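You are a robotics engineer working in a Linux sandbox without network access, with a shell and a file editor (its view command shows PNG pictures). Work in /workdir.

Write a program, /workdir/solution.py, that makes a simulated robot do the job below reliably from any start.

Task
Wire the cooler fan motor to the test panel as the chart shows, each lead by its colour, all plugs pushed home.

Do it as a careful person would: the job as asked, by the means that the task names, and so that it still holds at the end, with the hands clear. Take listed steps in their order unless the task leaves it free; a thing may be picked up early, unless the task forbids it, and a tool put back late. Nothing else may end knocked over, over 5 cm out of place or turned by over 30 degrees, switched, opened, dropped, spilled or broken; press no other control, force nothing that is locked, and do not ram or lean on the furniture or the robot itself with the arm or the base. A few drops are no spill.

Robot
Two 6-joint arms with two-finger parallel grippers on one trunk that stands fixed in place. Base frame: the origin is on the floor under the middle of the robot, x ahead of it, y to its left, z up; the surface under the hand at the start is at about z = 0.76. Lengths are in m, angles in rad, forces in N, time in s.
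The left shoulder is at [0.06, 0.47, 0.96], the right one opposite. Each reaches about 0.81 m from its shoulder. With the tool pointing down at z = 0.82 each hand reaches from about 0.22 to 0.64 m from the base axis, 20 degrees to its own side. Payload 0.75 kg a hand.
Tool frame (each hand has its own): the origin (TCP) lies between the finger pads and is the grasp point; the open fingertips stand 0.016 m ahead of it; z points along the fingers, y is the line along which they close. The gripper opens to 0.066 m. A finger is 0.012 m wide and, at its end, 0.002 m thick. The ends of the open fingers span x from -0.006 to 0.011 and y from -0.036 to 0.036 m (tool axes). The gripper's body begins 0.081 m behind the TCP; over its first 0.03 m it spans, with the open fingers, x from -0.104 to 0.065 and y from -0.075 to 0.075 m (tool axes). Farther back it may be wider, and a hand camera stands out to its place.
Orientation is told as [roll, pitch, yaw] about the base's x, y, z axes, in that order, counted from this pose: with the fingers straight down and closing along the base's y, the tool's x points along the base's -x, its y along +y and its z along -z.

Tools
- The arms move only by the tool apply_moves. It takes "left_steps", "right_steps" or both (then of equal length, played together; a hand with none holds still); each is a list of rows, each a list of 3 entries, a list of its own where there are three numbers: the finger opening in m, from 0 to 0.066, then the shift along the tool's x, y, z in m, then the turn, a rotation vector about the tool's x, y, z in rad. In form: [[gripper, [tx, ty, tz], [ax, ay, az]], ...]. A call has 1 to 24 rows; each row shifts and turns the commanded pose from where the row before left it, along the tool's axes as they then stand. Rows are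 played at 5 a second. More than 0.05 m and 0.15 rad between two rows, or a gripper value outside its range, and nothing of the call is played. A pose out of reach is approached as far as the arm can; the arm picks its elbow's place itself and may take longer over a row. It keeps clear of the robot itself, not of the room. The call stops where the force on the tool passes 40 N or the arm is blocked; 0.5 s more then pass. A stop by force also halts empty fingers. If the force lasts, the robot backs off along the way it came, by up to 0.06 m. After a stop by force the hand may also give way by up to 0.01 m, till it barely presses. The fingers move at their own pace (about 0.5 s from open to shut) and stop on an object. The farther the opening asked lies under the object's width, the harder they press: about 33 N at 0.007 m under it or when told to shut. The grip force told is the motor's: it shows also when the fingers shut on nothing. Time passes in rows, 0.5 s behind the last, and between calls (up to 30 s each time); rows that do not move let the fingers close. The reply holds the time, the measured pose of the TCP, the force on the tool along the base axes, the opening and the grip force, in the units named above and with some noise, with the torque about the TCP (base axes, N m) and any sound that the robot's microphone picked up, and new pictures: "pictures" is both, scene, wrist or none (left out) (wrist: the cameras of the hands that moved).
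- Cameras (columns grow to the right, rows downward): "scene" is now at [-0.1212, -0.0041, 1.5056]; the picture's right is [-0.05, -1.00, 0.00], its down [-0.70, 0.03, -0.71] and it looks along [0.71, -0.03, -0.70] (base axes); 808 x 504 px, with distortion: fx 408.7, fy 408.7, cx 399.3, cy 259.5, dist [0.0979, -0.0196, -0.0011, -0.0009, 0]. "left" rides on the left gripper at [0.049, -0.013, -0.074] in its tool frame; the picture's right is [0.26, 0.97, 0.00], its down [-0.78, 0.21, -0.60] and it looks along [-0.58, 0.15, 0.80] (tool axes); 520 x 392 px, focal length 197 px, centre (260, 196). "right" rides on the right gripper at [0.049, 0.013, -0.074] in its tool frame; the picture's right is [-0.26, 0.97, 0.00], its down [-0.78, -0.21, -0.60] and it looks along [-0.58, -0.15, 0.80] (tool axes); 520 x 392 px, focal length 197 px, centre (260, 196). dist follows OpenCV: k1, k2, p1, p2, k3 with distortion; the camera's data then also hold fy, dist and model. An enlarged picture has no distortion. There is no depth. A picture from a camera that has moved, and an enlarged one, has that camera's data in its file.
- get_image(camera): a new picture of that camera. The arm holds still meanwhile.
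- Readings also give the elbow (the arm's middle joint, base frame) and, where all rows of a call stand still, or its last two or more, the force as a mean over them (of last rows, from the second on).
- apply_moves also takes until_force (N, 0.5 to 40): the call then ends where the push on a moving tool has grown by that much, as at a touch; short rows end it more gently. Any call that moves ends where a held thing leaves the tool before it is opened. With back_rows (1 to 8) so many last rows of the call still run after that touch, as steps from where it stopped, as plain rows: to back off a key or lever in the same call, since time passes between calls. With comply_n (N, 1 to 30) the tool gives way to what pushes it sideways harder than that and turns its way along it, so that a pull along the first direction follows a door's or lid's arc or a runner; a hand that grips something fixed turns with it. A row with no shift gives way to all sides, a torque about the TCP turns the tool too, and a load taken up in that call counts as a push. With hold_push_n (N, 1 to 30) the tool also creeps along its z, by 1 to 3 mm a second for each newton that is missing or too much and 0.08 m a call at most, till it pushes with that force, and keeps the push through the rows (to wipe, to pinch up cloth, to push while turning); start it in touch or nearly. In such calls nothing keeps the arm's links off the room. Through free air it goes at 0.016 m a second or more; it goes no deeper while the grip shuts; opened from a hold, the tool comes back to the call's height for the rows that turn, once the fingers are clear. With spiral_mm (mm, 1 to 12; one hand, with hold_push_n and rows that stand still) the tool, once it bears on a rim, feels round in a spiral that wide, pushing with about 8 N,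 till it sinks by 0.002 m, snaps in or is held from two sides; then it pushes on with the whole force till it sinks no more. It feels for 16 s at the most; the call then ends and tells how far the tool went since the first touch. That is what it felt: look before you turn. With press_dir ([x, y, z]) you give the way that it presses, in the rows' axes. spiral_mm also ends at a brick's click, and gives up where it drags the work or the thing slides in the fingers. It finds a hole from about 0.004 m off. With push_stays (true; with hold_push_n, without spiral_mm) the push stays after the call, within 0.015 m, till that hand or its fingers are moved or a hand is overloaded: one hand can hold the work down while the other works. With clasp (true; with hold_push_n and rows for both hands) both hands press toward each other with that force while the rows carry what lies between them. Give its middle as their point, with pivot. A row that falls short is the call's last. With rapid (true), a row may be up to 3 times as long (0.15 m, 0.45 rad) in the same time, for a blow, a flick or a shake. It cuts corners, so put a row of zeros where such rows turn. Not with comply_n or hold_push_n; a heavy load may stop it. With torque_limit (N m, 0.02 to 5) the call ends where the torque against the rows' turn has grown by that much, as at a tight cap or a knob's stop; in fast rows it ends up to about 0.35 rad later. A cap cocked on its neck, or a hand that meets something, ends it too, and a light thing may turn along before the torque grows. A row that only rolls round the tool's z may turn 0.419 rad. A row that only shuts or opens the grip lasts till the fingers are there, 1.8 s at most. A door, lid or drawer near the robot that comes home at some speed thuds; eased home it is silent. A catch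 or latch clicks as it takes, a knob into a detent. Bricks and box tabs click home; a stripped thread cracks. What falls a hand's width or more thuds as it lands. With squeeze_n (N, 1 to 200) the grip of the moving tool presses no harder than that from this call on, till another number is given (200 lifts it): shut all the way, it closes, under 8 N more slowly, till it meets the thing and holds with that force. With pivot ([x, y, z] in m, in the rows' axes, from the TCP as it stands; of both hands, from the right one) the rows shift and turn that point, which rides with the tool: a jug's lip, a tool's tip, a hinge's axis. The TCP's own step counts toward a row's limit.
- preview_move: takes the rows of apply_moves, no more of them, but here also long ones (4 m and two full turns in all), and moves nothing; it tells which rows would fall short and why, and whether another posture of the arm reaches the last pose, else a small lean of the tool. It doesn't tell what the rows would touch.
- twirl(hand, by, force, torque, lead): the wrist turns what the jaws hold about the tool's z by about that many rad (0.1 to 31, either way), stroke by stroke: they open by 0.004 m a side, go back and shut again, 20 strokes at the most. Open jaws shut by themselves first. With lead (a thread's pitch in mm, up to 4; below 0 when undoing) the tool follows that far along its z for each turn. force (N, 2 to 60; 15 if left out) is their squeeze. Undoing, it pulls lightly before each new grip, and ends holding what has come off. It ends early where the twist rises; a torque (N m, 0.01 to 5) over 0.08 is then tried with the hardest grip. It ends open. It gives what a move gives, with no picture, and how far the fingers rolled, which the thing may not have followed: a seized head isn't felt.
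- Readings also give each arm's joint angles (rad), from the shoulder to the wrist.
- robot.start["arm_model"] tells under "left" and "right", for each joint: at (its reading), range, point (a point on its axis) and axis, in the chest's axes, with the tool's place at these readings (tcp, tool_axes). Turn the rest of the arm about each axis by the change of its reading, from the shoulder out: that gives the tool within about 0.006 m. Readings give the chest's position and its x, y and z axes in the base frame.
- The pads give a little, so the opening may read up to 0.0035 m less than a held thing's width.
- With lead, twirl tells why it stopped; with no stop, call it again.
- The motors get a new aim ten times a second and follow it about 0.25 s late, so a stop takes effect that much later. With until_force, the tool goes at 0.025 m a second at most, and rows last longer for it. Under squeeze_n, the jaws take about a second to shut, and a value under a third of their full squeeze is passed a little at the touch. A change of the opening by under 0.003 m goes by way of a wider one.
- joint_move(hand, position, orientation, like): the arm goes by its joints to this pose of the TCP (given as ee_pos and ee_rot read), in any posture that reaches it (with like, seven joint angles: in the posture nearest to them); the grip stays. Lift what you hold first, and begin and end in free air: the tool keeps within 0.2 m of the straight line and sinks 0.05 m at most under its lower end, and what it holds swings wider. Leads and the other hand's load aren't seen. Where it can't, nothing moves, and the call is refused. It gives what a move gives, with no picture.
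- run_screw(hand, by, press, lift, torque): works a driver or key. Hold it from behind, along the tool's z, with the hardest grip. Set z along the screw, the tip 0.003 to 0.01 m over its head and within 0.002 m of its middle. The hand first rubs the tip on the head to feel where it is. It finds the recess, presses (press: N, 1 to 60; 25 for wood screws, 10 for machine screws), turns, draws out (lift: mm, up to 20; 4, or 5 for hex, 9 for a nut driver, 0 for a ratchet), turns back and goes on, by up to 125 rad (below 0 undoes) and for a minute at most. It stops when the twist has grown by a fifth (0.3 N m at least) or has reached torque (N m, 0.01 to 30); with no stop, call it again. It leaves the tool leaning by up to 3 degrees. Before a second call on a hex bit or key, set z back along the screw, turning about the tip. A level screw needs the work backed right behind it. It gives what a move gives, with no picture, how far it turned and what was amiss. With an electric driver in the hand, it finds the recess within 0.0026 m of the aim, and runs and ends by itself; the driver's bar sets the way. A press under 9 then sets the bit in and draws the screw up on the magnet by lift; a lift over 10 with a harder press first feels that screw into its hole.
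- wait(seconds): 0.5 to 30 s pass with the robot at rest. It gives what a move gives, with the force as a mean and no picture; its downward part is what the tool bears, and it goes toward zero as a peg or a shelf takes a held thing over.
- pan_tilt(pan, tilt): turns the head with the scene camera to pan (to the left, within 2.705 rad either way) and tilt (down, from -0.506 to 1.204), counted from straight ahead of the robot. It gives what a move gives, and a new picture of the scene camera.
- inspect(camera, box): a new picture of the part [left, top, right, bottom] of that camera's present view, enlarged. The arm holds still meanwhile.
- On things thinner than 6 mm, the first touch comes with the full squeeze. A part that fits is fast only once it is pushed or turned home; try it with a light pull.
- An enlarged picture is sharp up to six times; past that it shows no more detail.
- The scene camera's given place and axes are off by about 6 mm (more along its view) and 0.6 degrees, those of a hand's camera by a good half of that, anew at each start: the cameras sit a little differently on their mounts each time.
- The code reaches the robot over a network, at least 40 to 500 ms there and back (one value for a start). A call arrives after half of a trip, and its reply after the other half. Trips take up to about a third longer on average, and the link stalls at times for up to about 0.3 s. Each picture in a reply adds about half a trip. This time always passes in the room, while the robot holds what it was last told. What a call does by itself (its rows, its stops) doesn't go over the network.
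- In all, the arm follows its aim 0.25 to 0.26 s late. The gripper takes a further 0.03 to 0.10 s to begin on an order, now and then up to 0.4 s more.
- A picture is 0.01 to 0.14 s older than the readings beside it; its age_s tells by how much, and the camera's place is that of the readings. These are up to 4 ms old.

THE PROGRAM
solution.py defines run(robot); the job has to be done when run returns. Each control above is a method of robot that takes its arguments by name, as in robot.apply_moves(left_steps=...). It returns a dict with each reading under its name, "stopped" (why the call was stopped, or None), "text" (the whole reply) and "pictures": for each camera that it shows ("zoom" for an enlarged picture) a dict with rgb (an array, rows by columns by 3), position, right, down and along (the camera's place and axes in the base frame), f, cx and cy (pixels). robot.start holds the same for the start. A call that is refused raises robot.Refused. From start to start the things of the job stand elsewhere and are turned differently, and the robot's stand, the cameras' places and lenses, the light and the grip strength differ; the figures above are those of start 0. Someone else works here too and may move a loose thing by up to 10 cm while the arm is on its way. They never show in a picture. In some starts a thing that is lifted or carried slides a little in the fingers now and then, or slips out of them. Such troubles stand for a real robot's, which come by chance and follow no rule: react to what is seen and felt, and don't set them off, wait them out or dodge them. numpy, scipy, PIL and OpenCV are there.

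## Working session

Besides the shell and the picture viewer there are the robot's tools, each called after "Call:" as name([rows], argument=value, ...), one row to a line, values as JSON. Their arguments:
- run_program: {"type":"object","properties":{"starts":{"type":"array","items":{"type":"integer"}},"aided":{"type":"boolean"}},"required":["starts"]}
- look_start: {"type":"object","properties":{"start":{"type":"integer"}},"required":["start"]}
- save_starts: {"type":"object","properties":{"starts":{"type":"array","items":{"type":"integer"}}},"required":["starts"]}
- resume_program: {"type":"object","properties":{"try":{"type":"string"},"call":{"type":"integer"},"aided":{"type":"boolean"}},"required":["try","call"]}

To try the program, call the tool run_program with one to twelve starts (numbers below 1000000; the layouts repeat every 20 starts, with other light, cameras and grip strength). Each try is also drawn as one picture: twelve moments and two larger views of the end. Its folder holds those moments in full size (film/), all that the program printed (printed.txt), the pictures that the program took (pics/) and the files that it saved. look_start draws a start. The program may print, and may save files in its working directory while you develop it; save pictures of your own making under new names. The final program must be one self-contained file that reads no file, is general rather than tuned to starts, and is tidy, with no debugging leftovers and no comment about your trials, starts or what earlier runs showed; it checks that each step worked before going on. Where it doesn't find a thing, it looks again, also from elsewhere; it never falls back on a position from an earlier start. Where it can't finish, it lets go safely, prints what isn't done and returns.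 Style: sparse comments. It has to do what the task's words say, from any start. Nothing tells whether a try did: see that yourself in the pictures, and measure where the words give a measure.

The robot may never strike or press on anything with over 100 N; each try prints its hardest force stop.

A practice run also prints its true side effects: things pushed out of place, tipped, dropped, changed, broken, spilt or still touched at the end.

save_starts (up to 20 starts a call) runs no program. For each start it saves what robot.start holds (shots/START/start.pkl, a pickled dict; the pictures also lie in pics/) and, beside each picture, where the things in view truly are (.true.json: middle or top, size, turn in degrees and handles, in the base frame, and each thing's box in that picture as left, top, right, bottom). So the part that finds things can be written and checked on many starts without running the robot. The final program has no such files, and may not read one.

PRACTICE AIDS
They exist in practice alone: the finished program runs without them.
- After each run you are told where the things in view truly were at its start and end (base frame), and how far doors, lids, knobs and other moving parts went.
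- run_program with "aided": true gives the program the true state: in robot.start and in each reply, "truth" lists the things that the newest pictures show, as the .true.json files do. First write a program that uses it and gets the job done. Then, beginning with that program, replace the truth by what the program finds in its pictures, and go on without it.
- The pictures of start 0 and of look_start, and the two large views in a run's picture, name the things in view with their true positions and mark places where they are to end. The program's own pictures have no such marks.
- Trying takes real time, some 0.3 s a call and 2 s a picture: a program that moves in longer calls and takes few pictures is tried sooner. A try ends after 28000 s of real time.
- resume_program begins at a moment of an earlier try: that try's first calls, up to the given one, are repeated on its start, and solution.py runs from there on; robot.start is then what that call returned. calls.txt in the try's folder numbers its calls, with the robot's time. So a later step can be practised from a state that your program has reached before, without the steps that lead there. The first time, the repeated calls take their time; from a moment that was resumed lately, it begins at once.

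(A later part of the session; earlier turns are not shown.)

View /workdir/pics/ends_029.png

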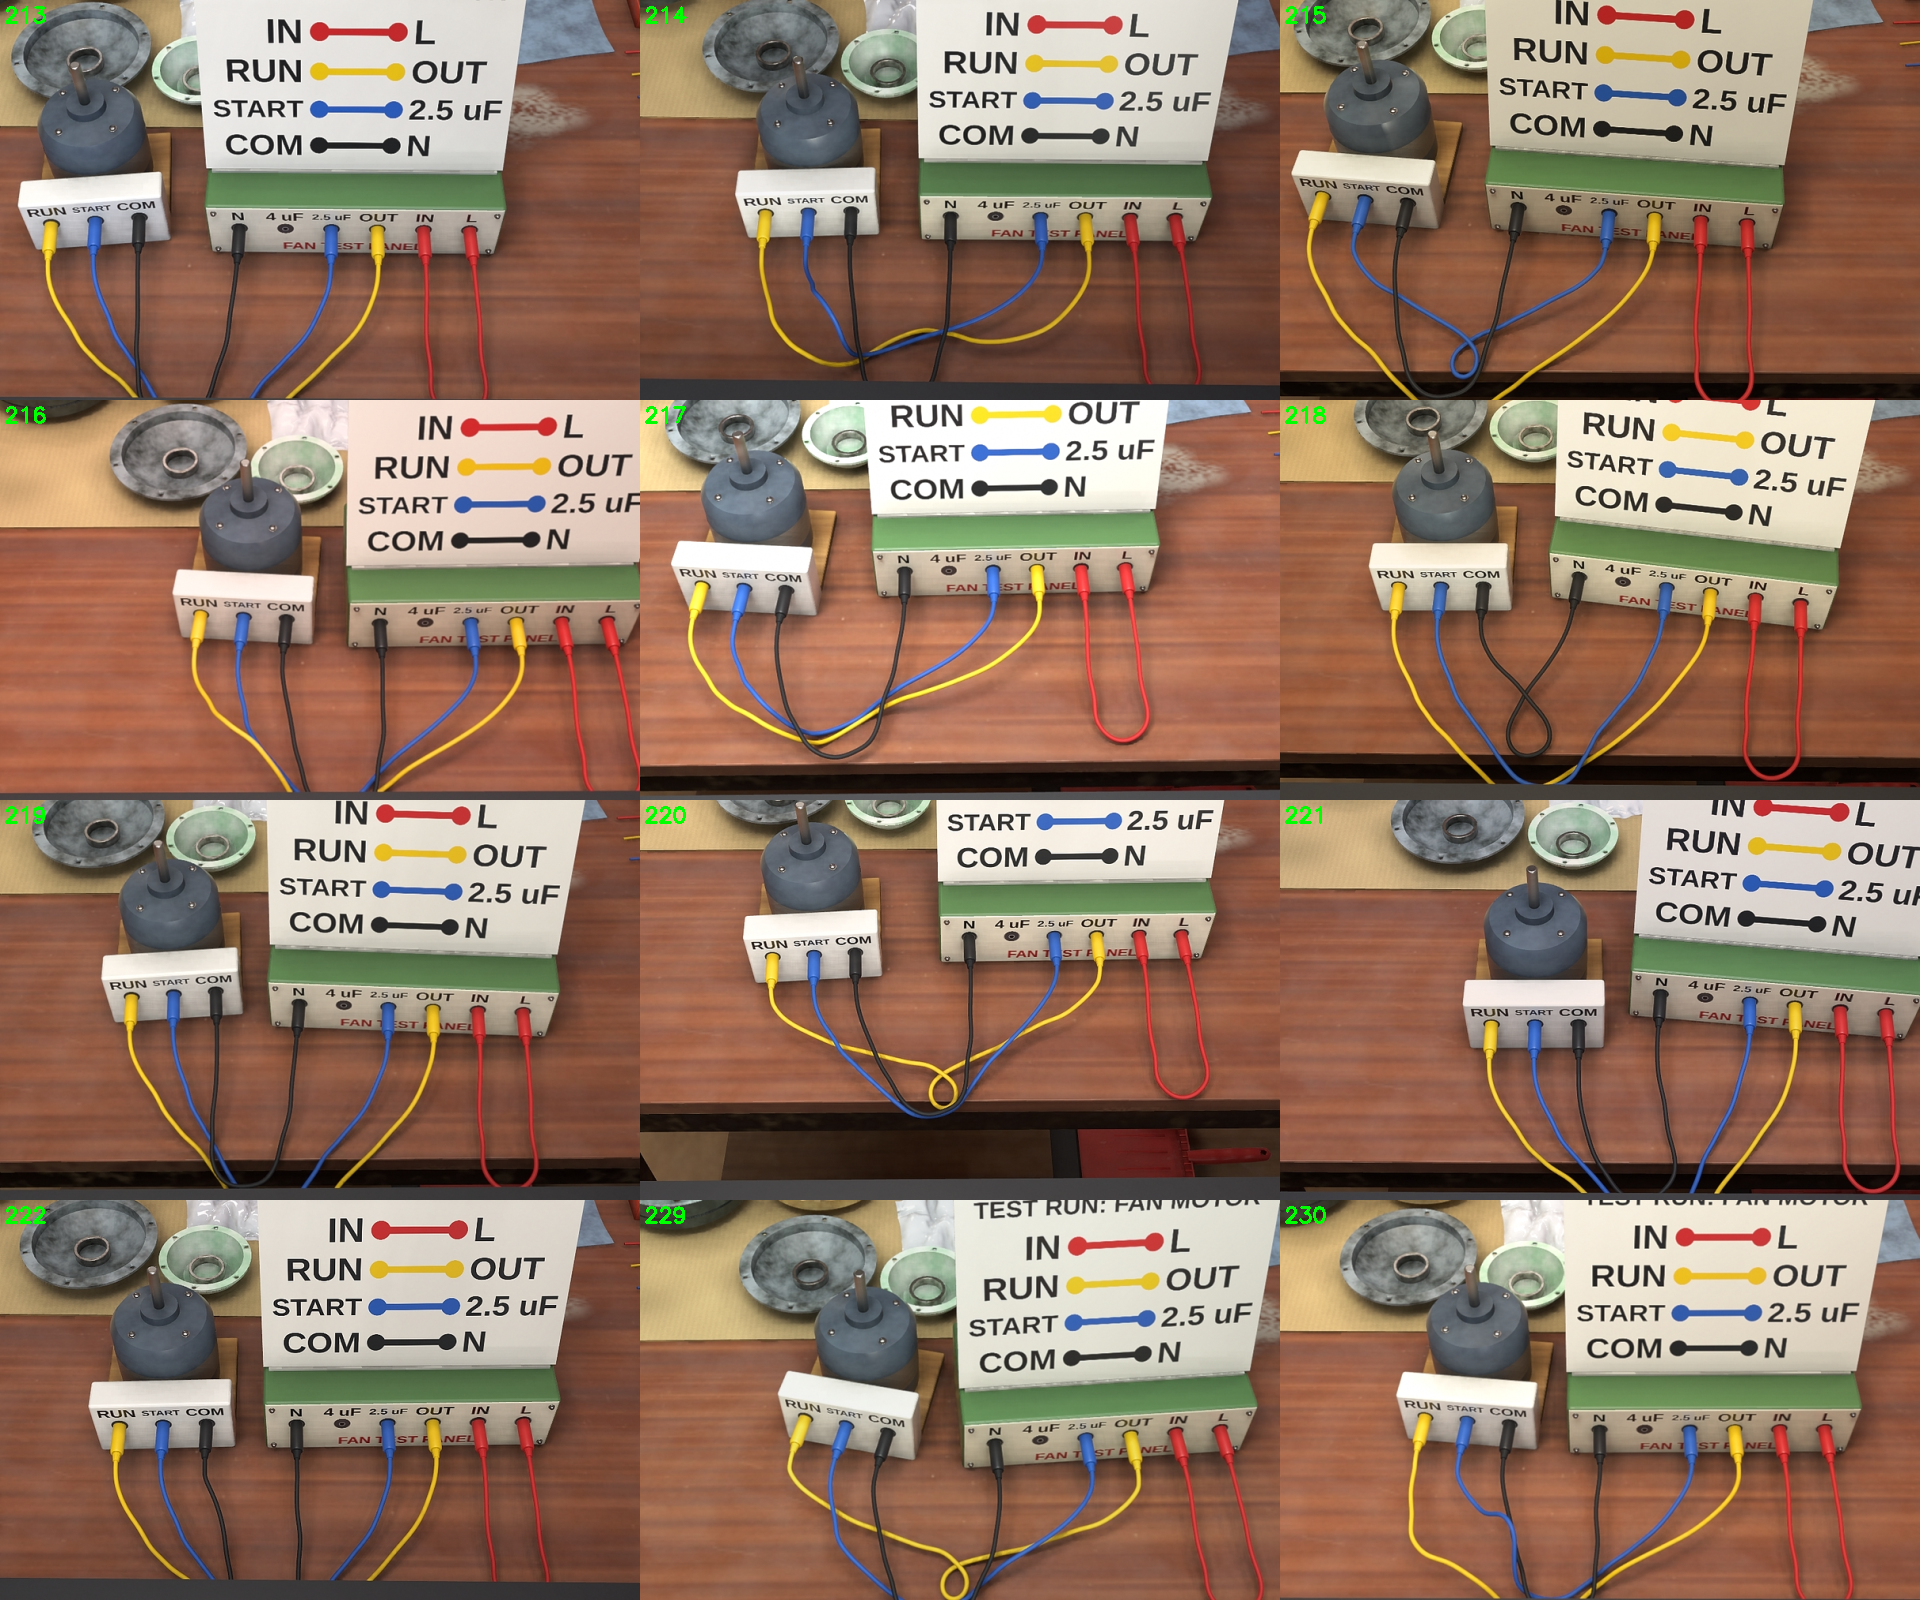

